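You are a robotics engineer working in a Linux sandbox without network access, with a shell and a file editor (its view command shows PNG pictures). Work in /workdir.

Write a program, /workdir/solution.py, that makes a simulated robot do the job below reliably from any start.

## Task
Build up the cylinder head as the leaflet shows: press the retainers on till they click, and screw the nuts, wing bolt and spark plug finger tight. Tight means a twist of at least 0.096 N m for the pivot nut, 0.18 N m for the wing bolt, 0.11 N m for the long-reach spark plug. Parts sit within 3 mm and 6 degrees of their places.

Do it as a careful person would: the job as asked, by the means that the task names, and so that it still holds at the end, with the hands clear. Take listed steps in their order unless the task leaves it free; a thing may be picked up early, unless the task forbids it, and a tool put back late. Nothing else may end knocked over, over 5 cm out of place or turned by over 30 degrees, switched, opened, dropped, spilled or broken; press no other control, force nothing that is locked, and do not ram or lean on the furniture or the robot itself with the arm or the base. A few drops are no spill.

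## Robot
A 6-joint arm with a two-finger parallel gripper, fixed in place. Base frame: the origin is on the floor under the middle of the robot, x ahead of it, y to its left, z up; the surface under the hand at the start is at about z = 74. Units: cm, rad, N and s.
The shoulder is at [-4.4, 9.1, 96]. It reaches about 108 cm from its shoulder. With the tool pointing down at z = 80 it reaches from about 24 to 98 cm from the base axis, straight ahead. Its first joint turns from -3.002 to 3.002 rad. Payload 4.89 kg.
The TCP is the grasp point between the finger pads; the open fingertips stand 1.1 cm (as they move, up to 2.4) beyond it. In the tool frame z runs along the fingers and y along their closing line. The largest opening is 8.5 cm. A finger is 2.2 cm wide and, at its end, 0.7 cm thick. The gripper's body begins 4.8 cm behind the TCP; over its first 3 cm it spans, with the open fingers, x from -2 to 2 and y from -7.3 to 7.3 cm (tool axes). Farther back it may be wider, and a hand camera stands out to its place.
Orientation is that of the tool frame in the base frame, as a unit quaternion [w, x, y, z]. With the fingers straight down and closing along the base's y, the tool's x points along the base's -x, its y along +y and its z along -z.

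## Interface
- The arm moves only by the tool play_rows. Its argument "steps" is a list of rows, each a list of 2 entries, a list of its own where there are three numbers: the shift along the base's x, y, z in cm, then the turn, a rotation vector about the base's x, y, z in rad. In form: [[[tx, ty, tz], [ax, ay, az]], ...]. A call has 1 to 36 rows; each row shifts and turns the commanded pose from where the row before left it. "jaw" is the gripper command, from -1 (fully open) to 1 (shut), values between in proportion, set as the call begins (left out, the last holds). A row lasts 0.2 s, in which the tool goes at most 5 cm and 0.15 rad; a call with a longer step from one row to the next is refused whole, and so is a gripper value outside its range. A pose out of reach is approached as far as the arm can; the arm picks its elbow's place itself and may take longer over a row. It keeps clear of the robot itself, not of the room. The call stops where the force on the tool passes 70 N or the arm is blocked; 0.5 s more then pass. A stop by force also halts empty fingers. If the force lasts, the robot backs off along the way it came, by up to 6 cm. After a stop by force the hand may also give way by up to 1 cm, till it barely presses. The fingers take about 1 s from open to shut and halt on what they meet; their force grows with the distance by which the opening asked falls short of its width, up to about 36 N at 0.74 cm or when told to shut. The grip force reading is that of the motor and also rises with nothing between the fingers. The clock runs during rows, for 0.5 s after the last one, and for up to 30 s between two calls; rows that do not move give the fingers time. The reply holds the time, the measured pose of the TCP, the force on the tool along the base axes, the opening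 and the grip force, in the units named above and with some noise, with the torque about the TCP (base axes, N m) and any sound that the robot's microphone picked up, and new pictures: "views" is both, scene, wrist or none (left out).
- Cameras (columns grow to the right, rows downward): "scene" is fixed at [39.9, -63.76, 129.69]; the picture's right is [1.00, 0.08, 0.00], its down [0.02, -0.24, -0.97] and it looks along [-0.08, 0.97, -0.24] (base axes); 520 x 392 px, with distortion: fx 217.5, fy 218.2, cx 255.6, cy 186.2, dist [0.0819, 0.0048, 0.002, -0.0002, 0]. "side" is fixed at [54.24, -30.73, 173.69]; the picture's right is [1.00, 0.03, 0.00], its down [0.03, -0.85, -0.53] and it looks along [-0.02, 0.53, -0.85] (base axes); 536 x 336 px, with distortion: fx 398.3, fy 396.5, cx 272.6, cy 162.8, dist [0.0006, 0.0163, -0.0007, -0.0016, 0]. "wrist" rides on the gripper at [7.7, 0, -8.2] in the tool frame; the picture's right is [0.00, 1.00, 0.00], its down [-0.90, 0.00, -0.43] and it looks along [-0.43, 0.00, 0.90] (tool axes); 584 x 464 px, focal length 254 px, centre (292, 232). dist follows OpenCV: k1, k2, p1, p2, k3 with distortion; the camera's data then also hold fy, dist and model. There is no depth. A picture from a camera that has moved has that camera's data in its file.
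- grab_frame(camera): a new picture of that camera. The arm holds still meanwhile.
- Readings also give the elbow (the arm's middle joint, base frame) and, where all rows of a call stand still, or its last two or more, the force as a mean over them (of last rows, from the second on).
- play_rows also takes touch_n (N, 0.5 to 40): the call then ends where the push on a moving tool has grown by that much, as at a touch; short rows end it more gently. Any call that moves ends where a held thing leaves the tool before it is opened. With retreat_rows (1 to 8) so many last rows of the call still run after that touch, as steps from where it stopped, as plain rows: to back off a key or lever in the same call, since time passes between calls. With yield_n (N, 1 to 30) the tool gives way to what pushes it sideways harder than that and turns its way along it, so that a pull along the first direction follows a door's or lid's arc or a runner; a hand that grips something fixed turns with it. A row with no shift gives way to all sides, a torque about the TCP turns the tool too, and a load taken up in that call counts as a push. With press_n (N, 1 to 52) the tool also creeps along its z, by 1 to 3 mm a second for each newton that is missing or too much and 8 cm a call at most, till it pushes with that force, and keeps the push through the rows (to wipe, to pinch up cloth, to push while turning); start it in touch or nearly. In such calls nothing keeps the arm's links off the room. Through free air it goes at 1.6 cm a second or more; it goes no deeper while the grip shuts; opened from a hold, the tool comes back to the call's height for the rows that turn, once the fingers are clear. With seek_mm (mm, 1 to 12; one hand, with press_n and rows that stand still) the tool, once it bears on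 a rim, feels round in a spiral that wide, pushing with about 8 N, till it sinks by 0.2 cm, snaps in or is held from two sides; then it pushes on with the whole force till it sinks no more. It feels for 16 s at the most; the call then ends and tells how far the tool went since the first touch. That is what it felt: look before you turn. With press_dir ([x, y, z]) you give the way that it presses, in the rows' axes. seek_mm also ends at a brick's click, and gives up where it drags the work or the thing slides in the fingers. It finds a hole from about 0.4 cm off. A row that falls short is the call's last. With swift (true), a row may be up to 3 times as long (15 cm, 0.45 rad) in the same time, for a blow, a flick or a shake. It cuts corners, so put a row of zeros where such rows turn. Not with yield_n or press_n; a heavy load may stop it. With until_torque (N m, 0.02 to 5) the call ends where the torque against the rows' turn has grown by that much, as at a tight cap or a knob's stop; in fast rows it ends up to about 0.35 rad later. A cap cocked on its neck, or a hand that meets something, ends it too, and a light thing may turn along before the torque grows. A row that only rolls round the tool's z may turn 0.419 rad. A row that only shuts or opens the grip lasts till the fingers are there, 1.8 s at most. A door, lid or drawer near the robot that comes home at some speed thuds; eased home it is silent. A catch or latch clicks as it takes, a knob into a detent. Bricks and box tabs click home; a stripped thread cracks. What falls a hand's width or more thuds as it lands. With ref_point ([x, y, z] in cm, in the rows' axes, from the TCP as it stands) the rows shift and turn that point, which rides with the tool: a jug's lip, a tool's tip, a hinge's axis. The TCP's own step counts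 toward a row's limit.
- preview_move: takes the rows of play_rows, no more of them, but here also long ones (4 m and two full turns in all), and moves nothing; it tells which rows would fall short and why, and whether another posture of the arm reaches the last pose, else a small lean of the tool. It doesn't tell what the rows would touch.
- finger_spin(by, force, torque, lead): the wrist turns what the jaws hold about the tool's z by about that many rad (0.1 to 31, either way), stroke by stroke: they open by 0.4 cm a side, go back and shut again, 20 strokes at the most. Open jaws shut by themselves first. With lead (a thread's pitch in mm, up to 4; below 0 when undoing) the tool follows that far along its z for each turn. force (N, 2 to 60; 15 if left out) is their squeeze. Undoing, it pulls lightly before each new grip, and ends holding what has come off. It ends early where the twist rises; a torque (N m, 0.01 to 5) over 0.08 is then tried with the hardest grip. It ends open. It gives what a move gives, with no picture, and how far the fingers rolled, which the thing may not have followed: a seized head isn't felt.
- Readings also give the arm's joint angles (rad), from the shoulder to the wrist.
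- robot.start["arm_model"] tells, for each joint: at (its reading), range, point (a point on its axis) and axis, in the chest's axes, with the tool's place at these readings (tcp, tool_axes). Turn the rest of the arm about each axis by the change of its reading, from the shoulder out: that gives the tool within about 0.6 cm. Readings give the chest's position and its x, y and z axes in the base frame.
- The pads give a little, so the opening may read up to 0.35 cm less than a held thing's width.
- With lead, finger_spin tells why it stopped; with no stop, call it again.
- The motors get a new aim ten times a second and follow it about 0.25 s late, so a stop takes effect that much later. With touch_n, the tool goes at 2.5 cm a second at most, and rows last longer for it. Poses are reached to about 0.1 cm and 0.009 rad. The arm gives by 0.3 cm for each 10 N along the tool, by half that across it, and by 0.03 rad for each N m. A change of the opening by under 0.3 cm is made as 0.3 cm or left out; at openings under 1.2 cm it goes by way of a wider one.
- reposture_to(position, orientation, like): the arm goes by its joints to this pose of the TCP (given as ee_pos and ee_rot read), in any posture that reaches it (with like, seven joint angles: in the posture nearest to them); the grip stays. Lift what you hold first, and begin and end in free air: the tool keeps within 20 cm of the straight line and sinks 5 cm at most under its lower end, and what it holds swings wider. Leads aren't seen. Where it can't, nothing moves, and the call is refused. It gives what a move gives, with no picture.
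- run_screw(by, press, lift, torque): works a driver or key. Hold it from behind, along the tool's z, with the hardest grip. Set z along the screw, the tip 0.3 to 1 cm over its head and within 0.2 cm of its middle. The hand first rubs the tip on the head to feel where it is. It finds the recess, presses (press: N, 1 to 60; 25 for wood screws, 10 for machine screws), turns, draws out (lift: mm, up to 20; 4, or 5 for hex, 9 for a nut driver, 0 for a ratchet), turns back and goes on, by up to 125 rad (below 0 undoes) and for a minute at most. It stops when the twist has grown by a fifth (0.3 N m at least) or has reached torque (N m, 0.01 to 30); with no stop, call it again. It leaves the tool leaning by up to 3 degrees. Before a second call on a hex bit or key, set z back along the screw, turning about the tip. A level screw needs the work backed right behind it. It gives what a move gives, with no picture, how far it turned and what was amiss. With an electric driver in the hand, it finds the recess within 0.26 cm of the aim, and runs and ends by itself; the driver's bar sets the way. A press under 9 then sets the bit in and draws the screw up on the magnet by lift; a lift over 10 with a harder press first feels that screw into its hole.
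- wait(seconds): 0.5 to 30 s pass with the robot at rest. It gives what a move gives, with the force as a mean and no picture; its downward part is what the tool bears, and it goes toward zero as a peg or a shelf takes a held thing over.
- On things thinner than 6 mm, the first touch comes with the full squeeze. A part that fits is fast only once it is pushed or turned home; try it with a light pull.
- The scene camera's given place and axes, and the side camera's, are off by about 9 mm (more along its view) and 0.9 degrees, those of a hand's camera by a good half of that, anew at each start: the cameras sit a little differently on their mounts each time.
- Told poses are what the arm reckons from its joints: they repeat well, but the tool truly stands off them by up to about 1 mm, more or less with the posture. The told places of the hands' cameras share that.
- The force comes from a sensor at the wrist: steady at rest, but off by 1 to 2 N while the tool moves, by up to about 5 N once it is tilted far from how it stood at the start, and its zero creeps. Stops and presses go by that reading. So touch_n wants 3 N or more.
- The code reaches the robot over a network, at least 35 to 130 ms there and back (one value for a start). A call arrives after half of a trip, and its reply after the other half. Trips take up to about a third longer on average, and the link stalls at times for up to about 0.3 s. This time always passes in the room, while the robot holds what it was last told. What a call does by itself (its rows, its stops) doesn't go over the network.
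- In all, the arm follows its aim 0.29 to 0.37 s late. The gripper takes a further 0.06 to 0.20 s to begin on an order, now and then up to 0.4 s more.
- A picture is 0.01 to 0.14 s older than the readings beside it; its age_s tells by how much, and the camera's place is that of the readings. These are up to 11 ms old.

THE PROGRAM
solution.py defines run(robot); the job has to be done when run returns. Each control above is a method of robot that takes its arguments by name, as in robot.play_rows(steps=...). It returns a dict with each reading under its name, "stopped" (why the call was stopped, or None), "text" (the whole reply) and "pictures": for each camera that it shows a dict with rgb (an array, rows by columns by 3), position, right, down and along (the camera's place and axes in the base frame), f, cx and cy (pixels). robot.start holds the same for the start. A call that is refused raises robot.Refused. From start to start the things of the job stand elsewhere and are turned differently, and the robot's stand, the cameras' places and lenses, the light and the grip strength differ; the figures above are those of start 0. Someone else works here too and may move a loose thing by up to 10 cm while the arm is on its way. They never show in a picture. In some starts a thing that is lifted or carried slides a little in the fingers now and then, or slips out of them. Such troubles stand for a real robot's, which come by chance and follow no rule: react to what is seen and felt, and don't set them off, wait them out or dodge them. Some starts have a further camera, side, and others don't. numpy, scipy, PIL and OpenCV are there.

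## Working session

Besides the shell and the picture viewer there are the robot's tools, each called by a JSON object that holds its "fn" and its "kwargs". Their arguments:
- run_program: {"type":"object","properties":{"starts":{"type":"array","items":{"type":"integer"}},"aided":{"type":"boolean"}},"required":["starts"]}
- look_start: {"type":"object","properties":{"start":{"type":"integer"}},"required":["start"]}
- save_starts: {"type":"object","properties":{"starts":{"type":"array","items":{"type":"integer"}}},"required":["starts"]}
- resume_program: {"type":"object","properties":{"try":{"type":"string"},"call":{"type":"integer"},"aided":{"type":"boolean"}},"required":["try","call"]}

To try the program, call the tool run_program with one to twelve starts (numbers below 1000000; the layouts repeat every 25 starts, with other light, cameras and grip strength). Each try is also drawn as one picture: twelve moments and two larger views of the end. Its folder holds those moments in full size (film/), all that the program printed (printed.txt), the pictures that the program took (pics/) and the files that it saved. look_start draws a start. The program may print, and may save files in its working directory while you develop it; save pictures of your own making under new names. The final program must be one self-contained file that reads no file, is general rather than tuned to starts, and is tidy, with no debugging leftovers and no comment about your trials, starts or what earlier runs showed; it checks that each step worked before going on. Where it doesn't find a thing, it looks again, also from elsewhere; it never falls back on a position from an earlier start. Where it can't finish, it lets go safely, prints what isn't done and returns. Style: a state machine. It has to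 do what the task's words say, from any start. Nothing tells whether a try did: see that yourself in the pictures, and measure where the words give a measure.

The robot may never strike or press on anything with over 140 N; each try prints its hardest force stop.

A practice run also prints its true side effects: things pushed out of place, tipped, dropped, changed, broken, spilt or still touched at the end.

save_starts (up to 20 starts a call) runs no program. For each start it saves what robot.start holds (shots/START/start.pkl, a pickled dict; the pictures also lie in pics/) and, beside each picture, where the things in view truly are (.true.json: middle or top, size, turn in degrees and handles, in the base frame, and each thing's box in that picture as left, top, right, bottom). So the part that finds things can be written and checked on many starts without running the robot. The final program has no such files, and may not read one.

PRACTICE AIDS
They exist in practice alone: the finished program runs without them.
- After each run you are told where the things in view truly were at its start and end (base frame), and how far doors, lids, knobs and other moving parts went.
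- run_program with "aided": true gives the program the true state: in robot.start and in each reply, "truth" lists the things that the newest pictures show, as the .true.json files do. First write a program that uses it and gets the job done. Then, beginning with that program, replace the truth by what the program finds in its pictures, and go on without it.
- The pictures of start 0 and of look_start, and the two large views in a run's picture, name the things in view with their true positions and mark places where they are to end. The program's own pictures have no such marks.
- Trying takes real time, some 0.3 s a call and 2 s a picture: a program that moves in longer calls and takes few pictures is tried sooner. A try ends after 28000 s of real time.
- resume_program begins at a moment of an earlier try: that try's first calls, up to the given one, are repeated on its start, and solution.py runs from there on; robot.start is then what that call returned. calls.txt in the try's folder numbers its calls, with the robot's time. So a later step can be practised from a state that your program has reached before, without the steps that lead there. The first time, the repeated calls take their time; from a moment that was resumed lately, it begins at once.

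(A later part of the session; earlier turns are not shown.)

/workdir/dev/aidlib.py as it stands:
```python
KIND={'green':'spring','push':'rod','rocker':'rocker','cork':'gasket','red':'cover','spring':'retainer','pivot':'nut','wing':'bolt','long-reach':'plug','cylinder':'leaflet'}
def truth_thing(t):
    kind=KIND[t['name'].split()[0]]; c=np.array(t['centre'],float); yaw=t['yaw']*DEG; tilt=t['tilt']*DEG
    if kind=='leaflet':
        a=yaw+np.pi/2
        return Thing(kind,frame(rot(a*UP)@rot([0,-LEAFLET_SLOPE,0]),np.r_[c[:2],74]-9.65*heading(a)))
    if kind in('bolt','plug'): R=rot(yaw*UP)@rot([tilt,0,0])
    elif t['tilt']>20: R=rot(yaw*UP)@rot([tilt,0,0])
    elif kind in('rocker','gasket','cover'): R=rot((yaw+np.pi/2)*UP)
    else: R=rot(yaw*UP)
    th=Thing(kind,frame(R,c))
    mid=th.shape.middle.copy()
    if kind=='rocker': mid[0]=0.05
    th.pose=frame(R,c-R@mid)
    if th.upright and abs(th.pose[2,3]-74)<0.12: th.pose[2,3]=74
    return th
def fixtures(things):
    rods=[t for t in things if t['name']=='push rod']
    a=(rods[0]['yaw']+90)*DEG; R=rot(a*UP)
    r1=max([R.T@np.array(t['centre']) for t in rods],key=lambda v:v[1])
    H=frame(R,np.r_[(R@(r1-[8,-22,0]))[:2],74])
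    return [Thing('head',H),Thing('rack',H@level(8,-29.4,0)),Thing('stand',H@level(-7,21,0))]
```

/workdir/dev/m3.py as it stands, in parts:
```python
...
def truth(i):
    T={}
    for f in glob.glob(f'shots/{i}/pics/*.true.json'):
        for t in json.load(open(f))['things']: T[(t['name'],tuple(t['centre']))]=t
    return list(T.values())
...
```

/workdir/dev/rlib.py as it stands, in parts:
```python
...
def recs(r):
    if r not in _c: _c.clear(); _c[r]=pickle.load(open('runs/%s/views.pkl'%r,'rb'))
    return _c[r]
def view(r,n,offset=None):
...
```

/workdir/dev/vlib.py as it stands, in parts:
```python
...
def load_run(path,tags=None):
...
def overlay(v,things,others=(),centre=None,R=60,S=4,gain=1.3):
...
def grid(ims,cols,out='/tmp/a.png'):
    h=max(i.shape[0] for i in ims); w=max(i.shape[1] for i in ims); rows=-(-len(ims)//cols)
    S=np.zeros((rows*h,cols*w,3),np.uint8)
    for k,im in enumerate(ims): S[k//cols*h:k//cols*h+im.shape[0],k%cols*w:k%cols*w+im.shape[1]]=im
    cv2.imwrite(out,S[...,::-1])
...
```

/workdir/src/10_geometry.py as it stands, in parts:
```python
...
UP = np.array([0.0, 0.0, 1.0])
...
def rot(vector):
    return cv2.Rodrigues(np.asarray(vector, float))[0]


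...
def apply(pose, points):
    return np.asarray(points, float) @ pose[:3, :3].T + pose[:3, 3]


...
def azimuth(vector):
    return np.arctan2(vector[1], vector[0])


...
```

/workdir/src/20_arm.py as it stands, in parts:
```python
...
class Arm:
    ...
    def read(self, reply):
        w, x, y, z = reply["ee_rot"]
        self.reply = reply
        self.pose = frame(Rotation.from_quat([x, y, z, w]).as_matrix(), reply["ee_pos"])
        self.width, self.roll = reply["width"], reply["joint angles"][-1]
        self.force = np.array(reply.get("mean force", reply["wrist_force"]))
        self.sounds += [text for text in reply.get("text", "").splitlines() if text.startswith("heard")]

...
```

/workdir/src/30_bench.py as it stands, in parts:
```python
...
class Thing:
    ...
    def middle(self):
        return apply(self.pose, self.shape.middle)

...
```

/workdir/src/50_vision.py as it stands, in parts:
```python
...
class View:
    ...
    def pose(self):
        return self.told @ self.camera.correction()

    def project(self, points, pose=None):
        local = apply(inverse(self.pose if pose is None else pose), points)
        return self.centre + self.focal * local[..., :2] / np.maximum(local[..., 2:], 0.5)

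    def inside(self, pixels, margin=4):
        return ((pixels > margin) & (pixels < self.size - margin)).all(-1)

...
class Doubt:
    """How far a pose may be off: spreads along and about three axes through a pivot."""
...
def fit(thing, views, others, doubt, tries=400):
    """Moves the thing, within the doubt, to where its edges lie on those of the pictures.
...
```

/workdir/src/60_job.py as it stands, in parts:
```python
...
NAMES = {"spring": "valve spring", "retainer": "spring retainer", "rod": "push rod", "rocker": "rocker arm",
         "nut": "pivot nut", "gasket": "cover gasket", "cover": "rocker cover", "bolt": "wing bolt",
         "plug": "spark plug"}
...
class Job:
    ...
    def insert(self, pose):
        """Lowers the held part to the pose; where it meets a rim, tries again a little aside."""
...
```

View /workdir/start0/pics/000_side.png

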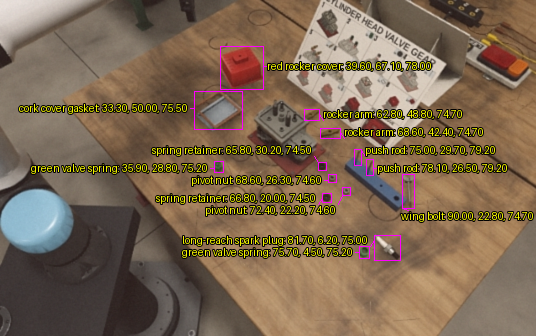

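```bash
cd /workdir; grep -v '^    #' runs/030_start5/log.txt | cut -c1-200 | head -190
```

```text
== orient #0 spring cpu 1
== survey #13 spring cpu 11
STOCK gasket 0.81 (26.59,57.37,74.66); cover 0.69 (29.11,76.64,77.12); head 0.64 (48.15,45.22,81.09); rack 0.61 (73.09,31.44,74.64); stand 0.00 (26.59,57.37,73.82); rod 0.50 (67.86,36.78,78.28); rod 0
TABLE 73.13 -> 74.05 head (46.66,46.70,74.00) yaw 44.96 cam (-0.21,0.14,0.25,0.28,-0.25,0.17)
== choose #59 spring cpu 46
== fetch #59 spring cpu 46
PLAN spring -> seat hold 0 tilt 0 open 3.9 cost 0.0 cpu 0.1
CONF spring False like 0.09 moved(-0.32,0.34,0.00) err (-1.00,5.42,0.04) tilt 0/0
== search #61 spring cpu 46
NOTE search spring
STOCK spring 0.41 (43.44,29.13,75.24) MISSING []
== choose #69 spring cpu 48
== fetch #69 spring cpu 48
PLAN spring -> seat hold 0 tilt 0 open 3.9 cost 0.0 cpu 0.1
CONF spring True like 0.86 moved(0.02,0.02,-0.00) err (0.06,0.05,0.04) tilt 0/0
PLAN spring -> seat hold 0 tilt 0 open 3.9 cost 0.0 cpu 0.1
CONF spring True like 0.69 moved(0.00,0.01,-0.00) err (0.06,0.06,0.04) tilt 0/0
PLAN spring -> seat hold 0 tilt 0 open 3.9 cost 0.0 cpu 0.1
== put #79 spring cpu 48
HAND spring change(-0.02,0.01,0.05) rot(0.01,-0.21,-0.00) prior-err (0.03,0.04,-0.06) tilt 0/0 err (0.01,0.05,-0.01) tilt 0/0
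INS spring seat calls 4 d(0.01,0.01,-0.05)
== fasten #86 spring cpu 48
== check #86 spring cpu 48
INSP spring like 0.77 off(0.06,0.02,-0.01) rot(0.43,-0.27,0.00) err (-0.04,0.04,0.07) tilt 1/0 truth [50.4, 46.7, 85.2] y-166 t0
== choose #90 spring cpu 48
== fetch #90 spring cpu 48
PLAN spring -> seat hold 0 tilt 0 open 3.9 cost 0.0 cpu 0.1
CONF spring True like 0.88 moved(-0.02,-0.01,0.00) err (-0.04,-0.01,0.05) tilt 0/0
PLAN spring -> seat hold 0 tilt 0 open 3.9 cost 0.0 cpu 0.1
CONF spring True like 0.90 moved(0.01,0.01,0.01) err (-0.03,-0.01,0.05) tilt 0/0
PLAN spring -> seat hold 0 tilt 0 open 3.9 cost 0.0 cpu 0.1
== put #100 spring cpu 49
HAND spring change(0.03,0.01,0.06) rot(-0.00,-0.07,0.00) prior-err (-0.06,-0.03,-0.01) tilt 0/0 err (-0.02,-0.03,0.05) tilt 0/0
INS spring seat calls 4 d(-0.00,0.01,-0.02)
== fasten #107 spring cpu 49
== check #107 spring cpu 49
INSP spring like 0.76 off(0.06,0.04,-0.08) rot(0.21,0.03,-0.00) err (-0.02,0.04,0.00) tilt 0/0 truth [46.7, 50.4, 85.2] y-13 t0
== choose #111 retainer cpu 49
== fetch #111 retainer cpu 49
PLAN retainer -> seat hold 0 tilt 0 open 4.0 cost 0.0 cpu 0.1
CONF retainer True like 0.68 moved(0.06,0.01,-0.00) err (0.04,0.10,0.08) tilt 0/0
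PLAN retainer -> seat hold 0 tilt 0 open 4.0 cost 0.0 cpu 0.1
CONF retainer True like 0.51 moved(-0.01,-0.00,-0.01) err (0.02,0.10,0.07) tilt 0/0
PLAN retainer -> seat hold 0 tilt 0 open 4.0 cost 0.0 cpu 0.1
== put #121 retainer cpu 50
HAND retainer change(-0.05,0.01,-0.02) rot(0.01,-0.00,0.00) prior-err (0.01,-0.02,-0.04) tilt 0/0 err (-0.05,-0.01,-0.06) tilt 0/0
INS retainer seat calls 4 d(0.01,0.01,0.12)
== fasten #128 retainer cpu 50
== check #138 retainer cpu 50
INSP retainer like 0.63 off(0.02,0.02,-0.07) rot(-0.03,0.04,0.00) err (0.03,0.02,-0.05) tilt 0/0 truth [50.3, 46.7, 86.7] y9 t0
== choose #142 retainer cpu 50
== fetch #142 retainer cpu 50
PLAN retainer -> seat hold 0 tilt 0 open 4.0 cost 0.0 cpu 0.1
CONF retainer True like 0.54 moved(0.00,0.01,-0.00) err (0.02,0.06,0.06) tilt 0/0
PLAN retainer -> seat hold 0 tilt 0 open 4.0 cost 0.0 cpu 0.1
CONF retainer True like 0.66 moved(0.01,0.01,0.00) err (0.03,0.07,0.06) tilt 0/0
PLAN retainer -> seat hold 0 tilt 0 open 4.0 cost 0.0 cpu 0.1
== put #152 retainer cpu 51
HAND retainer change(-0.02,0.00,0.02) rot(0.00,0.06,0.00) prior-err (-0.00,0.00,-0.02) tilt 0/1 err (-0.02,0.01,-0.00) tilt 0/1
INS retainer seat calls 4 d(0.01,0.01,0.05)
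== fasten #159 retainer cpu 51
== check #166 retainer cpu 51
INSP retainer like 0.64 off(0.01,0.03,-0.05) rot(-0.04,0.03,-0.00) err (-0.06,0.11,-0.03) tilt 0/0 truth [46.7, 50.3, 86.7] y-5 t0
== choose #170 rod cpu 51
== fetch #170 rod cpu 51
PLAN rod -> seat hold 0 tilt 0 open 2.2 cost 0.0 cpu 0.1
CONF rod True like 0.56 moved(0.01,0.01,0.00) err (-0.02,-0.01,0.00) tilt 1/0
PLAN rod -> seat hold 0 tilt 0 open 2.2 cost 0.0 cpu 0.1
CONF rod True like 0.64 moved(-0.01,0.00,-0.03) err (-0.04,-0.01,-0.03) tilt 1/0
PLAN rod -> seat hold 0 tilt 0 open 2.2 cost 0.0 cpu 0.1
== put #180 rod cpu 52
HAND rod change(-0.15,0.01,-0.00) rot(-0.00,-0.85,0.00) prior-err (-0.00,0.04,0.08) tilt 0/0 err (-0.08,0.05,0.08) tilt 1/0
INS rod seat calls 5 d(0.04,0.02,-0.04)
== fasten #188 rod cpu 52
== check #188 rod cpu 52
INSP rod like 0.50 off(-0.03,0.02,-0.06) rot(0.08,-0.08,-0.00) err (-0.05,0.05,-0.04) tilt 0/0 truth [46.8, 43.1, 82.7] y30 t0
== choose #192 rod cpu 52
== fetch #192 rod cpu 52
PLAN rod -> seat hold 0 tilt 0 open 2.2 cost 0.0 cpu 0.1
CONF rod True like 0.48 moved(0.00,0.01,0.00) err (-0.05,0.01,0.01) tilt 1/0
PLAN rod -> seat hold 0 tilt 0 open 2.2 cost 0.0 cpu 0.1
CONF rod True like 0.70 moved(-0.00,0.01,-0.03) err (-0.05,0.02,-0.02) tilt 1/0
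PLAN rod -> seat hold 0 tilt 0 open 2.2 cost 0.0 cpu 0.1
== put #202 rod cpu 52
HAND rod change(0.46,0.01,-0.00) rot(-0.02,2.51,0.00) prior-err (-0.04,0.03,0.11) tilt 0/0 err (0.19,0.03,0.11) tilt 3/0
INS rod seat calls 13 d(-0.10,-0.02,-0.05)
== fasten #218 rod cpu 52
== check #218 rod cpu 52
INSP rod like 0.50 off(0.02,0.02,-0.06) rot(-0.20,-0.07,-0.00) err (0.02,-0.01,-0.03) tilt 0/0 truth [43.1, 46.9, 82.7] y30 t0
== choose #222 rocker cpu 53
== fetch #222 rocker cpu 53
PLAN rocker -> seat hold 0 tilt 0 open 3.5 cost 0.4 cpu 0.0
CONF rocker True like 0.93 moved(-0.02,-0.06,0.00) err (-0.08,0.11,0.00) tilt 0/0
PLAN rocker -> seat hold 0 tilt 0 open 3.5 cost 0.0 cpu 0.0
CONF rocker True like 0.72 moved(0.01,0.01,0.00) err (-0.07,0.12,0.00) tilt 0/0
PLAN rocker -> seat hold 0 tilt 0 open 3.5 cost 0.0 cpu 0.0
== put #232 rocker cpu 53
HAND rocker change(0.04,0.02,0.02) rot(-0.01,-0.08,0.10) prior-err (-0.06,0.04,0.04) tilt 0/1 err (-0.01,0.07,0.06) tilt 0/1
INS rocker seat calls 4 d(-0.03,0.00,0.01)
== fasten #239 rocker cpu 53
== check #239 rocker cpu 53
INSP rocker like 0.58 off(0.07,0.04,-0.06) rot(0.11,-0.00,-0.37) err (0.05,0.17,-0.05) tilt 0/0 truth [48.5, 44.8, 88.3] y-45 t0
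== choose #243 rocker cpu 53
== fetch #243 rocker cpu 53
PLAN rocker -> seat hold 0 tilt 0 open 3.5 cost 0.4 cpu 0.0
CONF rocker True like 0.92 moved(0.01,0.02,0.00) err (-0.03,0.19,0.01) tilt 0/0
PLAN rocker -> seat hold 0 tilt 0 open 3.5 cost 0.0 cpu 0.0
CONF rocker True like 0.67 moved(-0.01,-0.01,-0.00) err (-0.04,0.18,0.00) tilt 0/0
PLAN rocker -> seat hold 0 tilt 0 open 3.5 cost 0.0 cpu 0.0
== put #253 rocker cpu 54
HAND rocker change(0.06,0.02,0.01) rot(0.01,-0.14,-0.07) prior-err (-0.10,0.01,0.06) tilt 0/0 err (-0.04,0.03,0.07) tilt 0/0
INS rocker seat calls 4 d(0.04,0.04,0.02)
== fasten #260 rocker cpu 54
== check #260 rocker cpu 54
INSP rocker like 0.54 off(0.10,0.02,-0.06) rot(0.03,-0.08,0.22) err (0.02,0.16,-0.04) tilt 0/0 truth [44.9, 48.5, 88.3] y-45 t0
== choose #264 nut cpu 54
== fetch #264 nut cpu 54
PLAN nut -> seat hold 1 tilt 0 open 3.3 cost 0.0 cpu 0.1
CONF nut True like 0.32 moved(0.01,0.01,-0.00) err (0.03,0.05,0.03) tilt 0/0
PLAN nut -> seat hold 1 tilt 0 open 3.3 cost 0.0 cpu 0.1
CONF nut True like 0.37 moved(-0.00,0.01,-0.00) err (0.02,0.05,0.03) tilt 0/0
PLAN nut -> seat hold 1 tilt 0 open 3.3 cost 0.0 cpu 0.1
== put #274 nut cpu 55
HAND nut change(0.01,0.02,0.01) rot(0.00,-0.00,0.02) prior-err (0.00,0.01,0.02) tilt 0/0 err (0.01,0.03,0.03) tilt 0/0
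INS nut seat calls 4 d(-0.03,-0.02,0.20)
== fasten #279 nut cpu 55
== check #370 nut cpu 55
INSP nut like 0.64 off(0.03,0.02,-0.03) rot(0.05,-0.06,-0.19) err (0.00,0.10,0.00) tilt 0/0 truth [48.5, 44.8, 89.6] y-90 t0
== choose #374 nut cpu 55
== fetch #374 nut cpu 55
PLAN nut -> seat hold 0 tilt 0 open 3.3 cost 0.1 cpu 0.1
CONF nut True like 0.91 moved(0.01,-0.01,0.00) err (-0.01,0.06,0.03) tilt 0/0
PLAN nut -> seat hold 2 tilt 0 open 3.3 cost 0.0 cpu 0.1
CONF nut True like 0.32 moved(0.01,-0.01,0.00) err (-0.01,0.05,0.03) tilt 0/0
PLAN nut -> seat hold 2 tilt 0 open 3.3 cost 0.1 cpu 0.1
CONF nut True like 0.36 moved(0.01,-0.00,0.00) err (0.00,0.05,0.04) tilt 0/0
PLAN nut -> seat hold 2 tilt 0 open 3.3 cost 0.0 cpu 0.1
== put #386 nut cpu 56
HAND nut change(0.00,0.01,0.00) rot(-0.01,0.06,0.01) prior-err (-0.02,-0.05,0.02) tilt 0/0 err (-0.02,-0.05,0.03) tilt 0/0
INS nut seat calls 4 d(0.01,-0.03,0.21)
== fasten #391 nut cpu 56
== check #458 nut cpu 56
INSP nut like 0.62 off(0.03,-0.02,-0.03) rot(0.19,-0.06,-5.04) err (0.05,0.05,0.01) tilt 0/0 truth [44.8, 48.5, 89.6] y-147 t0
== choose #462 gasket cpu 57
== fetch #462 gasket cpu 57
PLAN gasket -> seat hold 0 tilt 0 open 2.3 cost 0.1 cpu 0.0
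CONF gasket True like 0.84 moved(0.01,-0.01,0.01) err (-0.00,0.05,0.08) tilt 0/0
PLAN gasket -> seat hold 0 tilt 0 open 2.3 cost 0.0 cpu 0.0
CONF gasket True like 0.88 moved(-0.00,0.01,0.02) err (-0.00,0.06,0.10) tilt 0/0
PLAN gasket -> seat hold 0 tilt 0 open 2.3 cost 0.0 cpu 0.0
== put #472 gasket cpu 57
HAND gasket change(0.05,0.03,0.04) rot(-0.13,-0.00,0.07) prior-err (-0.10,0.02,-0.11) tilt 0/0 err (-0.06,0.05,-0.07) tilt 0/0
INS gasket seat calls 4 d(-0.08,0.01,0.06)
== fasten #479 gasket cpu 57
== check #479 gasket cpu 57
INSP gasket like 0.73 off(0.06,-0.06,-0.04) rot(-0.01,0.03,0.48) err (0.05,0.01,0.07) tilt 0/0 truth [46.7, 46.7, 84.1] y-45 t0
== choose #483 cover cpu 57
== fetch #483 cover cpu 57
PLAN cover -> seat hold 1 tilt 0 open 6.2 cost 0.1 cpu 0.0
CONF cover True like 0.87 moved(-0.03,0.04,0.01) err (-0.02,0.08,0.05) tilt 0/0
PLAN cover -> seat hold 1 tilt 0 open 6.2 cost 0.0 cpu 0.0
CONF cover True like 0.75 moved(-0.01,0.01,-0.02) err (-0.03,0.09,0.03) tilt 0/0
PLAN cover -> seat hold 1 tilt 0 open 6.2 cost 0.0 cpu 0.0
== put #493 cover cpu 58
HAND cover change(-0.08,0.02,0.08) rot(-0.07,0.05,-0.05) prior-err (0.15,0.02,0.03) tilt 0/0 err (0.07,0.04,0.11) tilt 0/0
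INS cover seat calls 4 d(0.01,-0.00,-0.08)
== fasten #500 cover cpu 58
== check #500 cover cpu 58
INSP cover like 0.78 off(0.04,0.03,-0.16) rot(0.09,-0.06,0.20) err (-0.03,0.04,-0.07) tilt 0/0 truth [46.7, 46.7, 88.3] y135 t0
== choose #504 bolt cpu 58
== fetch #504 bolt cpu 58
PLAN bolt -> rack hold 1 tilt 30 open 1.4 cost 4.2 cpu 0.0
CONF bolt True like 0.70 moved(-0.01,-0.02,0.03) err (0.04,-0.06,-0.05) tilt 83/85
PLAN bolt -> rack hold 1 tilt 30 open 1.4 cost 3.5 cpu 0.0
CONF bolt True like 0.53 moved(-0.03,-0.01,-0.08) err (0.01,-0.07,-0.13) tilt 83/85
PLAN bolt -> rack hold 1 tilt 30 open 1.4 cost 3.8 cpu 0.0
NOTE fetch(bolt): the fingers met something beside the wing bolt
== recover #511 bolt cpu 59
== choose #513 bolt cpu 59
== fetch #513 bolt cpu 59
PLAN bolt -> rack hold 1 tilt 30 open 1.4 cost 3.8 cpu 0.0
CONF bolt True like 0.66 moved(0.02,-0.01,0.00) err (0.03,-0.08,-0.12) tilt 83/85
PLAN bolt -> rack hold 1 tilt 30 open 1.4 cost 3.8 cpu 0.0
CONF bolt True like 0.44 moved(-0.00,0.05,-0.02) err (0.03,-0.03,-0.14) tilt 81/85
PLAN bolt -> rack hold 1 tilt 30 open 1.4 cost 3.5 cpu 0.0
NOTE fetch(bolt): the fingers met something beside the wing bolt
== recover #520 bolt cpu 61
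== choose #522 bolt cpu 61
== fetch #522 bolt cpu 61
PLAN bolt -> rack hold 1 tilt 30 open 1.4 cost 3.5 cpu 0.0
```

```bash
cd /workdir; awk '/== fasten #128/,/== check #138/' runs/030_start5/log.txt | cut -c1-190; awk '/== fasten #279/,/== check #370/' runs/030_start5/log.txt | cut -c1-170 | tail -62; echo; awk '/== fasten #391/,/== check #458/' runs/030_start5/log.txt | cut -c1-170 | tail -22
```

```text
== fasten #128 retainer cpu 50
    #129 t309 n1 {'jaw': 0.7411764705882353} p(50.19,46.63,92.40) w1.08 f(-1.12,-0.12,-0.38) tq0.01 r0.09  
    #130 t310 n2  p(50.35,46.71,90.98) w1.08 f(-1.40,0.20,0.30) tq0.03 r0.09  
    #131 t313 n15 {'touch_n': 4.0} p(50.35,46.72,89.80) w1.08 f(-0.80,0.30,0.80) tq0.02 r0.09 stopped in row 13: the force on the tool chan 
    #132 t315 n4  p(50.35,46.73,89.79) w1.08 f(-1.17,0.03,4.58) tq0.02 r0.09  
    #133 t317 n4  p(50.39,46.75,89.78) w1.08 f(-1.93,-0.47,10.71) tq0.02 r0.09  
    #134 t318 n4  p(50.41,46.73,89.76) w1.08 f(-2.01,0.61,14.86) tq0.03 r0.09  
    #135 t320 n4  p(50.40,46.74,89.75) w1.08 f(-1.46,-0.39,20.77) tq0.03 r0.09  
    #136 t321 n4  p(50.39,46.73,89.74) w1.08 f(-2.27,-0.72,25.04) tq0.02 r0.09  
    #137 t323 n4  p(50.36,46.70,89.67) w1.08 f(-5.77,-3.83,30.13) tq0.03 r0.09  ['heard: snap']
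    #138 t325 n9  p(50.34,46.71,94.33) w1.08 f(-0.80,0.10,0.00) tq0.00 r0.09  
== check #138 retainer cpu 50
    #310 t698 n18 {'until_torque': 0.06} p(48.48,44.83,91.69) w1.96 f(-0.60,-0.10,-3.10) tq0.00 r2.70  
    #311 t700 n1 {'jaw': 0.3411764705882353} p(48.51,44.82,91.79) w2.84 f(-0.71,0.01,-0.93) tq0.00 r2.70  
    #312 t704 n14  p(48.51,44.83,91.75) w2.84 f(-0.60,-0.20,-0.30) tq0.00 r-2.54  
    #313 t705 n1  p(48.51,44.84,91.76) w2.84 f(-0.70,0.00,-0.50) tq0.02 r-2.53  
    #314 t706 n1 {'jaw': 1.0} p(48.50,44.83,91.76) w1.96 f(-0.63,-0.32,-0.23) tq0.02 r-2.53  
    #315 t707 n1  p(48.50,44.83,91.76) w1.96 f(-0.62,-0.59,-0.16) tq0.01 r-2.53  
    #316 t713 n18 {'until_torque': 0.06} p(48.48,44.83,91.67) w1.96 f(-0.70,-0.30,-2.50) tq0.01 r2.69  
    #317 t716 n1 {'jaw': 0.3411764705882353} p(48.53,44.83,91.81) w2.84 f(-0.73,-0.21,-0.80) tq0.00 r2.69  
    #318 t719 n14  p(48.52,44.84,91.82) w2.84 f(-0.40,-0.20,-0.60) tq0.01 r-2.54  
    #319 t720 n1  p(48.48,44.85,91.71) w2.84 f(-0.40,0.10,0.30) tq0.01 r-2.54  
    #320 t722 n1 {'jaw': 1.0} p(48.49,44.83,91.72) w1.96 f(-0.20,-0.56,0.08) tq0.01 r-2.54  
    #321 t723 n1  p(48.49,44.83,91.72) w1.96 f(-0.13,-0.92,0.08) tq0.01 r-2.54  
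    #322 t731 n18 {'until_torque': 0.06} p(48.50,44.85,91.64) w1.96 f(-0.90,-0.10,-2.80) tq0.01 r2.70  
    #323 t733 n1 {'jaw': 0.3411764705882353} p(48.52,44.87,91.80) w2.84 f(-0.70,-0.17,-0.90) tq0.00 r2.70  
    #324 t736 n14  p(48.49,44.89,91.77) w2.84 f(-0.70,0.30,-0.40) tq0.02 r-2.54  
    #325 t737 n1  p(48.48,44.89,91.77) w2.84 f(-0.50,0.10,-0.50) tq0.02 r-2.54  
    #326 t739 n1 {'jaw': 1.0} p(48.49,44.84,91.78) w1.96 f(-0.91,-0.47,-0.51) tq0.01 r-2.54  
    #327 t740 n1  p(48.49,44.84,91.78) w1.96 f(-0.85,0.03,-0.59) tq0.01 r-2.54  
    #328 t744 n18 {'until_torque': 0.06} p(48.53,44.84,91.71) w1.96 f(-0.90,-0.90,-0.10) tq-0.11 r0.87 stopped in row 14: the torque grew by the amo 
    #329 t745 n1  p(48.53,44.84,91.71) w1.96 f(-0.77,-0.52,-0.30) tq-0.10 r0.87  
    #330 t746 n1  p(48.53,44.84,91.71) w1.96 f(-0.40,-0.60,0.00) tq0.15 r0.92  
    #331 t746 n1  p(48.53,44.84,91.71) w1.96 f(-0.52,-0.63,-0.15) tq0.13 r0.92  
    #332 t748 n1  p(48.53,44.84,91.71) w1.96 f(-0.60,-0.50,-0.60) tq0.16 r0.95  
    #333 t748 n1  p(48.53,44.84,91.71) w1.96 f(-0.69,-0.24,-0.43) tq0.15 r0.95  
    #334 t749 n1  p(48.53,44.84,91.71) w1.96 f(-1.00,-0.20,-0.10) tq0.17 r0.98  
    #335 t750 n1  p(48.53,44.84,91.71) w1.96 f(-1.05,-0.25,-0.12) tq0.17 r0.99  
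    #336 t751 n1  p(48.53,44.84,91.71) w1.96 f(-0.40,-0.50,-0.20) tq0.18 r1.02  
    #337 t752 n1  p(48.53,44.84,91.71) w1.96 f(-0.56,-0.37,-0.33) tq0.18 r1.02  
    #338 t753 n1  p(48.53,44.84,91.71) w1.96 f(-0.90,-0.10,0.20) tq0.20 r1.05  
    #339 t754 n1  p(48.53,44.84,91.71) w1.96 f(-0.73,-0.11,0.25) tq0.19 r1.05  
    #340 t755 n1  p(48.53,44.84,91.71) w1.96 f(-0.10,-0.60,-0.10) tq0.17 r1.09  
    #341 t756 n1  p(48.53,44.84,91.71) w1.96 f(-0.24,-0.49,-0.09) tq0.17 r1.09  
    #342 t757 n1  p(48.53,44.84,91.71) w1.96 f(-0.60,-0.50,0.40) tq0.19 r1.12  
    #343 t758 n1  p(48.53,44.84,91.71) w1.96 f(-0.60,-0.33,0.12) tq0.17 r1.12  
    #344 t759 n1  p(48.52,44.84,91.71) w1.96 f(-0.50,-0.30,-0.10) tq0.22 r1.16  
    #345 t760 n1  p(48.52,44.83,91.71) w1.96 f(-0.64,-0.84,-0.45) tq0.17 r1.16  
    #346 t761 n1  p(48.52,44.85,91.71) w1.96 f(-0.30,-0.50,-0.20) tq0.18 r1.19  
    #347 t762 n1  p(48.52,44.84,91.71) w1.96 f(-0.49,-0.64,-0.26) tq0.16 r1.20  
    #348 t763 n1  p(48.52,44.84,91.71) w1.96 f(-0.70,-0.10,-0.30) tq0.17 r1.23  
    #349 t764 n1  p(48.52,44.84,91.71) w1.96 f(-0.64,-0.33,-0.25) tq0.14 r1.23  
    #350 t765 n1  p(48.52,44.84,91.71) w1.92 f(-0.70,-0.30,-0.10) tq0.15 r1.26  
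    #351 t766 n1  p(48.52,44.84,91.71) w1.92 f(-0.46,-0.10,0.10) tq0.12 r1.26  
    #352 t766 n1  p(48.51,44.84,91.71) w1.92 f(-0.60,-0.50,-0.40) tq0.09 r1.33  
    #353 t768 n1  p(48.52,44.84,91.71) w1.92 f(-0.63,-0.35,-0.23) tq0.08 r1.33  
    #354 t768 n1  p(48.52,44.84,91.71) w1.88 f(-0.70,-0.20,-0.30) tq0.05 r1.39  
    #355 t769 n1  p(48.52,44.84,91.71) w1.88 f(-0.81,-0.29,-0.25) tq0.03 r1.39  
    #356 t770 n1  p(48.51,44.85,91.70) w1.83 f(-1.00,-0.60,-0.10) tq0.00 r1.45  
    #357 t771 n1  p(48.51,44.84,91.70) w1.83 f(-0.91,-0.42,-0.37) tq-0.01 r1.45  
    #358 t772 n1  p(48.52,44.84,91.71) w1.81 f(-1.10,-0.30,-0.10) tq-0.03 r1.51  
    #359 t773 n1  p(48.51,44.84,91.71) w1.81 f(-1.12,-0.48,-0.14) tq-0.06 r1.51  
    #360 t774 n1  p(48.52,44.84,91.71) w1.76 f(-0.70,-0.30,-0.10) tq-0.12 r1.57  
    #361 t775 n1  p(48.52,44.84,91.71) w1.76 f(-0.50,-0.22,-0.23) tq-0.15 r1.57  
    #362 t776 n1  p(48.51,44.84,91.71) w1.72 f(-0.70,-0.20,-0.10) tq0.01 r1.63  
    #363 t777 n1  p(48.51,44.84,91.71) w1.72 f(-0.76,-0.13,-0.08) tq-0.03 r1.63  
    #364 t778 n1  p(48.51,44.85,91.71) w1.72 f(-0.60,0.20,0.00) tq0.42 r1.68  
    #365 t779 n1  p(48.51,44.85,91.71) w1.72 f(-0.62,0.02,-0.09) tq0.40 r1.68  
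    #366 t780 n1  p(48.51,44.85,91.71) w1.72 f(-0.63,0.10,-0.07) tq0.38 r1.68  
    #367 t781 n1  p(48.51,44.85,91.71) w1.72 f(-0.52,0.17,-0.09) tq0.38 r1.68  
    #368 t782 n1  p(48.51,44.85,91.71) w1.72 f(-0.58,0.09,-0.05) tq0.36 r1.68  
    #369 t783 n1 {'jaw': 0.3411764705882353} p(48.51,44.85,91.71) w2.84 f(-0.65,-0.19,-0.01) tq0.02 r1.69  
    #370 t785 n8  p(48.47,44.85,97.67) w2.84 f(-0.50,-0.30,-0.40) tq0.01 r1.69  
== check #370 nut cpu 55

    #438 t934 n1 {'jaw': 1.0} p(44.82,48.49,91.76) w1.68 f(-0.67,-1.76,-0.28) tq0.04 r-2.54  
    #439 t935 n1  p(44.82,48.49,91.76) w1.68 f(-0.59,-1.07,-0.27) tq0.03 r-2.54  
    #440 t938 n18 {'until_torque': 0.06} p(44.84,48.51,91.70) w1.68 f(-0.70,-1.00,-0.60) tq-0.12 r0.40 stopped in row 12: the torque grew by the amo 
    #441 t939 n1  p(44.84,48.51,91.70) w1.68 f(-0.65,-0.75,-0.54) tq-0.10 r0.40  
    #442 t940 n1  p(44.84,48.51,91.70) w1.68 f(-0.40,-0.50,-0.50) tq0.15 r0.45  
    #443 t941 n1  p(44.84,48.51,91.70) w1.68 f(-0.40,-0.39,-0.46) tq0.15 r0.45  
    #444 t942 n1  p(44.84,48.51,91.70) w1.68 f(-0.60,-1.10,-0.80) tq0.17 r0.51  
    #445 t943 n1  p(44.84,48.51,91.70) w1.68 f(-0.58,-0.84,-0.60) tq0.18 r0.51  
    #446 t944 n1  p(44.84,48.51,91.70) w1.68 f(-0.40,-0.20,-0.50) tq0.19 r0.55  
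    #447 t945 n1  p(44.84,48.51,91.70) w1.68 f(-0.54,-0.25,-0.39) tq0.19 r0.55  
    #448 t946 n1  p(44.84,48.51,91.70) w1.68 f(-0.70,-0.50,-0.10) tq0.18 r0.58  
    #449 t947 n1  p(44.83,48.51,91.70) w1.68 f(-0.67,-0.75,0.02) tq0.20 r0.58  
    #450 t948 n1  p(44.84,48.51,91.70) w1.68 f(-0.30,-1.00,-0.50) tq0.20 r0.62  
    #451 t949 n1  p(44.84,48.50,91.70) w1.68 f(-0.19,-1.25,-0.36) tq0.17 r0.62  
    #452 t950 n1  p(44.83,48.50,91.70) w1.72 f(-0.10,-0.50,-0.80) tq0.43 r0.64  
    #453 t950 n1  p(44.83,48.50,91.70) w1.72 f(-0.29,-0.55,-0.61) tq0.41 r0.64  
    #454 t951 n1  p(44.83,48.50,91.70) w1.72 f(-0.31,-0.51,-0.73) tq0.40 r0.64  
    #455 t952 n1  p(44.83,48.50,91.70) w1.72 f(-0.35,-0.56,-0.72) tq0.41 r0.64  
    #456 t953 n1  p(44.83,48.50,91.70) w1.72 f(-0.38,-0.57,-0.72) tq0.40 r0.64  
    #457 t955 n1 {'jaw': 0.3411764705882353} p(44.83,48.50,91.70) w2.84 f(-0.62,-0.52,-0.79) tq0.01 r0.65  
    #458 t957 n8  p(44.83,48.51,97.70) w2.84 f(-0.30,-0.60,-0.60) tq-0.02 r0.65  
== check #458 nut cpu 56
```

```bash
cd /workdir; cat dev/vlib.py | sed -n '/def overlay/,/def others/p'; python - <<'E'
exec(open('dev/rlib.py').read())
R=recs('030_start5')
print([(x['n'],x['state'],[k for k,p,f,me in x['things'] if me]) for x in R if x['state']=='put'])
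ims=[]
for x in R:
    if x['state']=='put' and [k for k,p,f,me in x['things'] if me][0] in('rod','bolt'):
        v=view('030_start5',x['n'])
        c=v.project(v.part.pose[:3,3]).astype(int)
        im=cv2.resize(v.rgb[max(0,c[1]-50):c[1]+150,c[0]-60:c[0]+60],None,fx=2.5,fy=2.5,interpolation=cv2.INTER_CUBIC)
        im=cv2.copyMakeBorder(im,0,500-im.shape[0],0,0,0)
        cv2.putText(im,'#%d'%x['n'],(4,14),0,.5,(255,255,0),1); ims.append(im)
print(len(ims)); grid(ims[:8],4)
E
```

```text
def overlay(v,things,others=(),centre=None,R=60,S=4,gain=1.3):
    if centre is None: im=v.rgb; o=np.zeros(2)
    else:
        c=np.round(v.project(centre)); o=c-R
        im=cv2.getRectSubPix(v.rgb,(2*R+1,2*R+1),tuple(map(float,c)))
    im=np.clip(cv2.resize(im,None,fx=S,fy=S,interpolation=cv2.INTER_CUBIC)*gain,0,255).astype(np.uint8)
    for t in things:
        ol=Outline(t,v,[x for x in others if x is not t])
        for p in (v.project(apply(t.pose,ol.points))-o+.5)*S-.5:
            cv2.circle(im,(int(round(p[0])),int(round(p[1]))),1 if S>1.5 else 0,(0,255,255),-1)
    return im
def grid(ims,cols,out='/tmp/a.png'):
    h=max(i.shape[0] for i in ims); w=max(i.shape[1] for i in ims); rows=-(-len(ims)//cols)
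    S=np.zeros((rows*h,cols*w,3),np.uint8)
    for k,im in enumerate(ims): S[k//cols*h:k//cols*h+im.shape[0],k%cols*w:k%cols*w+im.shape[1]]=im
    cv2.imwrite(out,S[...,::-1])
def others(things,t): return [x for x in things if x is not t]
[(81, 'put', ['spring']), (102, 'put', ['spring']), (123, 'put', ['retainer']), (154, 'put', ['retainer']), (182, 'put', ['rod']), (204, 'put', ['rod']), (234, 'put', ['rocker']), (255, 'put', ['rocker']), (276, 'put', ['nut']), (388, 'put', ['nut']), (474, 'put', ['gasket']), (495, 'put', ['cover']), (544, 'put', ['bolt']), (573, 'put', ['bolt']), (602, 'put', ['bolt']), (633, 'put', ['bolt']), (662, 'put', ['bolt']), (691, 'put', ['bolt']), (722, 'put', ['bolt']), (751, 'put', ['bolt']), (780, 'put', ['bolt']), (811, 'put', ['bolt']), (840, 'put', ['bolt'])]
13
```

View /tmp/a.png

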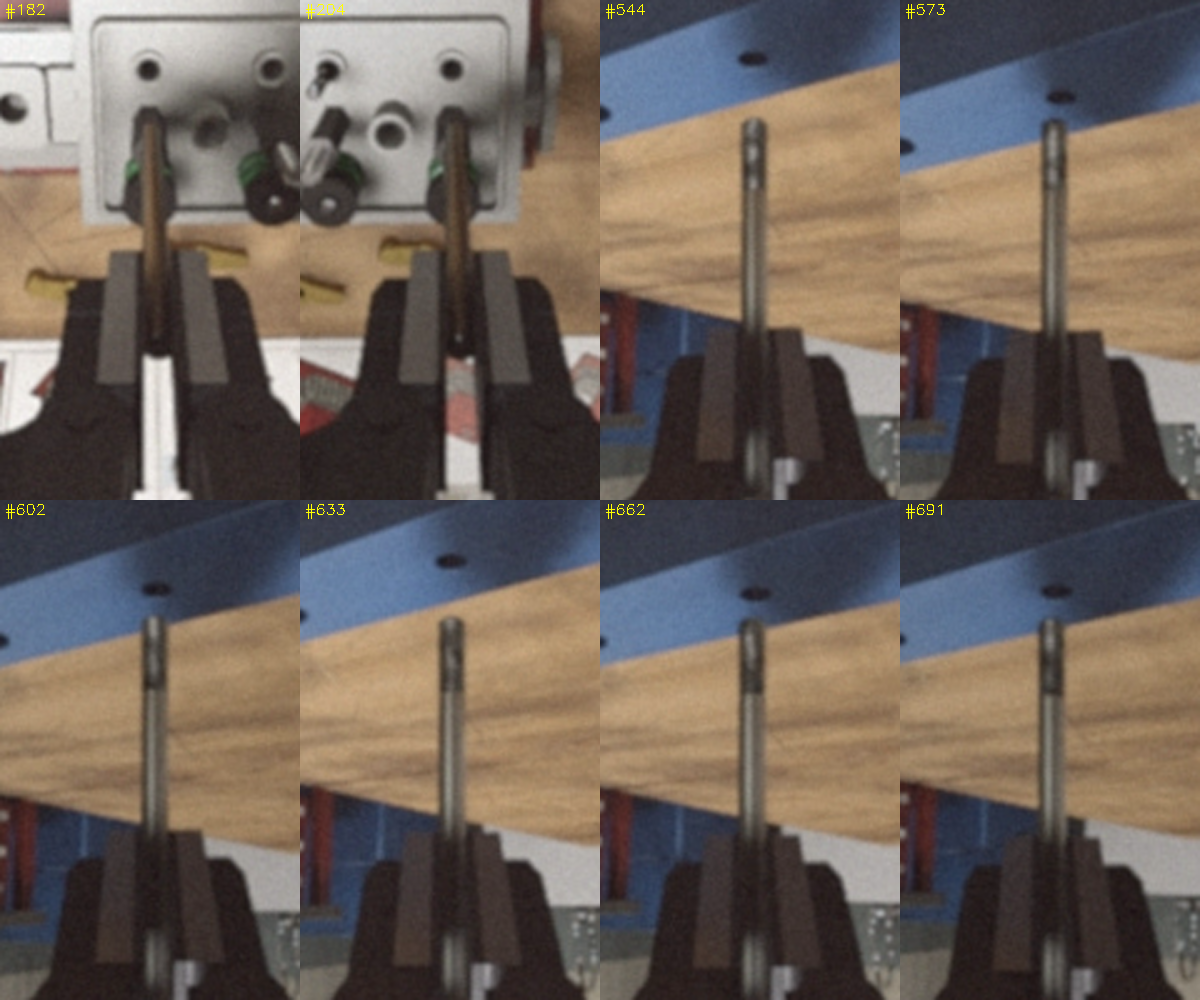

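```bash
cd /workdir; cat dev/vlib.py | sed -n '1,/def overlay/p' | head -40; python - <<'E'
import sys; sys.path.insert(0,'dev')
from m3 import truth
for i in range(25):
    T=truth(i)
    print(i,[(t['name'][:4],t['centre'][2],t['tilt'],t['size']) for t in T if t['name'].split()[0] in('wing','long-reach')])
E
```

```text
import sys,pickle,glob,time,os; sys.path.insert(0,'dev')
for f in sorted(glob.glob('src/[1-5]*.py'))+['dev/aidlib.py']: exec(compile(open(f).read(),f,'exec'))
def load_run(path,tags=None):
    A=pickle.load(open(path+'/data.pkl','rb')); cam=Camera(); VS=[]
    for d in A['D']:
        if tags and d['tag'].split()[0] not in tags: continue
        v=View(cam,d['pic'],d['pose'],d['width']); v.tag=d['tag']; v.truth=d['truth']; v.target=d.get('target'); VS.append(v)
    cf=path+'/cal.pkl'
    if os.path.exists(cf): cam.offset=pickle.load(open(cf,'rb'))
    else:
        z=calibrate(cam,[v for v in VS if v.tag in('start','over','survey','head')])
        cam.offset[:3]-=(z-74)*VS[0].told[2,:3]; pickle.dump(cam.offset,open(cf,'wb'))
    T={}
    for d in A['D']:
        if d['tag'].startswith(('above','pre')): break
        for t in d['truth']: T[(t['name'],tuple(t['centre']))]=t
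    things=fixtures(T.values())+[truth_thing(t) for t in T.values() if t['name'].split()[0] in KIND]
    return cam,VS,things
def overlay(v,things,others=(),centre=None,R=60,S=4,gain=1.3):
0 [('wing', 74.7, 85, [3.6, 1.8, 9.7]), ('long', 75.0, 90, [2.4, 2.1, 8.1])]
1 [('wing', 74.7, 85, [3.6, 1.8, 9.7]), ('long', 75.0, 90, [2.4, 2.1, 8.1])]
2 [('wing', 74.7, 85, [3.6, 1.8, 9.7]), ('long', 75.0, 90, [2.4, 2.1, 8.1])]
3 [('wing', 74.7, 85, [3.6, 1.8, 9.7]), ('long', 75.8, 90, [2.4, 2.1, 8.1])]
4 [('wing', 74.7, 85, [3.6, 1.8, 9.7]), ('long', 75.0, 90, [2.4, 2.1, 8.1])]
5 [('wing', 74.7, 85, [3.6, 1.8, 9.7]), ('long', 75.0, 90, [2.4, 2.1, 8.1])]
6 [('wing', 74.7, 85, [3.6, 1.8, 9.7]), ('long', 75.0, 90, [2.4, 2.1, 8.1])]
7 [('wing', 74.7, 85, [3.6, 1.8, 9.7]), ('long', 75.0, 90, [2.4, 2.1, 8.1])]
8 [('wing', 74.7, 85, [3.6, 1.8, 9.7]), ('long', 75.0, 90, [2.4, 2.1, 8.1])]
9 [('wing', 74.7, 85, [3.6, 1.8, 9.7]), ('long', 75.3, 105, [2.4, 2.1, 8.1])]
10 [('wing', 74.7, 85, [3.6, 1.8, 9.7]), ('long', 75.0, 90, [2.4, 2.1, 8.1])]
11 [('wing', 74.7, 85, [3.6, 1.8, 9.7]), ('long', 75.0, 90, [2.4, 2.1, 8.1])]
12 [('wing', 74.7, 85, [3.6, 1.8, 9.7]), ('long', 75.0, 90, [2.4, 2.1, 8.1])]
13 [('wing', 74.7, 85, [3.6, 1.8, 9.7]), ('long', 75.0, 90, [2.4, 2.1, 8.1])]
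14 [('wing', 74.7, 85, [3.6, 1.8, 9.7]), ('long', 75.0, 90, [2.4, 2.1, 8.1])]
15 [('wing', 74.7, 85, [3.6, 1.8, 9.7]), ('long', 75.0, 90, [2.4, 2.1, 8.1])]
16 [('wing', 74.7, 85, [3.6, 1.8, 9.7]), ('long', 75.0, 90, [2.4, 2.1, 8.1])]
17 [('wing', 74.7, 85, [3.6, 1.8, 9.7]), ('long', 75.0, 90, [2.4, 2.1, 8.1])]
18 [('wing', 74.7, 85, [3.6, 1.8, 9.7]), ('long', 75.0, 90, [2.4, 2.1, 8.1])]
19 [('wing', 74.7, 85, [3.6, 1.8, 9.7]), ('long', 75.0, 90, [2.4, 2.1, 8.1])]
20 [('wing', 74.7, 85, [3.6, 1.8, 9.7]), ('long', 75.0, 90, [2.4, 2.1, 8.1])]
21 [('wing', 74.7, 85, [3.6, 1.8, 9.7]), ('long', 75.0, 90, [2.4, 2.1, 8.1])]
22 [('wing', 74.7, 85, [3.6, 1.8, 9.7]), ('long', 75.0, 90, [2.4, 2.1, 8.1])]
23 [('wing', 74.7, 85, [3.6, 1.8, 9.7]), ('long', 75.0, 90, [2.4, 2.1, 8.1])]
24 [('wing', 74.7, 85, [3.6, 1.8, 9.7]), ('long', 75.0, 90, [2.4, 2.1, 8.1])]
```

```bash
cd /workdir; cat > /tmp/t.py <<'E'
exec(open('dev/vlib.py').read())
np.set_printoptions(precision=2,suppress=True,linewidth=200)
ims=[]
for path in sorted(glob.glob('runs/029_*'))[:12]:
    cam,VS,things=load_run(path)
    b=[t for t in things if t.kind=='bolt'][0]
    vs=sorted([v for v in VS if v.inside(v.project(b.middle),20)],key=lambda v:np.linalg.norm(v.pose[:3,3]-b.middle))[:3]
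    p0=b.pose.copy(); ax=p0[:3,2]
    d=Doubt(b.pose,b.middle,(.1,.1,.1),(.25,.02,.02),rot(azimuth(ax)*UP))
    l=fit(b,vs,things,d)
    print(path[-8:],[v.tag for v in vs],'like %.2f roll %.1f pitch %.1f'%(l,np.degrees(np.arcsin(b.pose[2,0])),np.degrees(np.arcsin(b.pose[2,2]))),b.middle[2]-74,(b.pose[:3,3]-p0[:3,3])@rot(azimuth(ax)*UP))
    if len(ims)<6: ims.append(overlay(vs[0],[b],things,apply(b.pose,(0,0,8.2)),40,5,1.2))
grid(ims,3)
E
python /tmp/t.py
```

```text
start101 ['above bolt', 'pre bolt', 'head'] like 0.56 roll -23.6 pitch 4.6 0.6903636105082143 [-0.06 -0.21  0.03]
start102 ['above bolt', 'pre bolt', 'above retainer'] like 0.56 roll -1.0 pitch 5.2 0.6416440365473903 [ 0.01 -0.04 -0.07]
start103 ['above bolt', 'pre retainer', 'pre bolt'] like 0.45 roll -0.6 pitch 5.7 0.7124275746657389 [-0.11  0.07 -0.05]
start104 ['pre bolt', 'pre retainer', 'pre spring'] like 0.50 roll 0.1 pitch 5.2 0.6097785841199652 [-0.18  0.09 -0.11]
start105 ['above bolt', 'above retainer', 'pre retainer'] like 0.63 roll -4.9 pitch 5.3 0.6703123548034 [-0.12  0.01 -0.06]
start106 ['above bolt', 'pre nut', 'pre bolt'] like 0.66 roll 0.3 pitch 4.6 0.6163003137319549 [-0.17 -0.05 -0.05]
start107 ['above bolt', 'above plug', 'pre bolt'] like 0.67 roll -1.6 pitch 5.2 0.635207041757397 [-0.13 -0.07 -0.08]
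start108 ['above bolt', 'pre bolt', 'head'] like 0.56 roll 0.6 pitch 5.1 0.6652395682516641 [-0.14 -0.06 -0.04]
start109 ['pre nut', 'above bolt', 'pre bolt'] like 0.62 roll 24.5 pitch 4.4 0.6387866564965634 [-0.09  0.28 -0.01]
start110 ['pre nut', 'pre rocker', 'above bolt'] like 0.54 roll -0.8 pitch 5.4 0.6438068707015958 [-0.1   0.02 -0.09]
start111 ['above bolt', 'pre bolt', 'survey'] like 0.64 roll 1.6 pitch 5.5 0.7103678701896001 [-0.09  0.04 -0.03]
start125 ['above bolt', 'pre bolt', 'pre rod'] like 0.61 roll -2.5 pitch 4.9 0.7114325596000839 [-0.04 -0.05  0.02]
```

View /tmp/a.png

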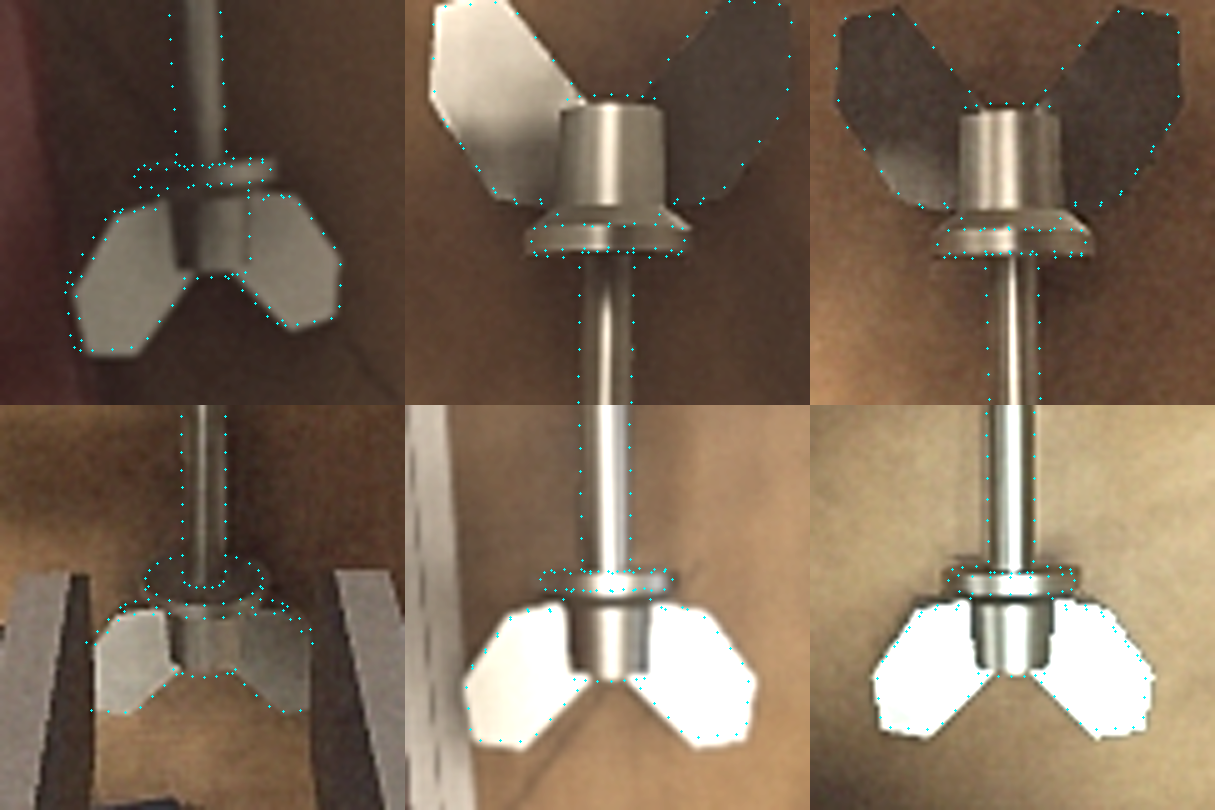

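```bash
cd /workdir; python - <<'E'
exec(open('dev/rlib.py').read())
R=recs('030_start5')
ims=[]
for x in R:
    me=[k for k,p,f,me in x['things'] if me]
    if me and me[0]=='nut':
        v=view('030_start5',x['n'])
        tr=[t for t in v.truth if t['name']=='pivot nut']; t=min(tr,key=lambda t:np.linalg.norm(np.array(t['centre'])-v.part.middle))
        print(x['n'],x['state'],'%.0f'%(np.degrees(azimuth(v.part.pose[:3,0]))%60),t['yaw']%60,t['size'],x['width'])
        im=overlay(v,[v.part],v.things,v.part.middle,29,5,1.15)
        cv2.putText(im,'#%d'%x['n'],(4,14),0,.5,(255,255,0),1); ims.append(im)
grid(ims[:12],4)
E
```

```text
266 fetch 14 45.0 [1.7, 2.0, 1.2] 3.28
268 fetch 15 45.0 [1.7, 2.0, 1.2] 3.28
276 put 60 30.0 [1.7, 2.0, 1.2] 1.96
372 check 60 30.0 [1.7, 2.0, 1.2] 8.48
374 check 60 30.0 [1.7, 2.0, 1.2] 8.48
376 fetch 51 21.0 [1.7, 2.0, 1.2] 3.28
378 fetch 31 21.0 [1.7, 2.0, 1.2] 3.28
380 fetch 52 21.0 [1.7, 2.0, 1.2] 3.28
388 put 15 33.0 [1.7, 2.0, 1.2] 1.92
460 check 15 33.0 [1.7, 2.0, 1.2] 8.53
462 check 15 33.0 [1.7, 2.0, 1.2] 8.53
```

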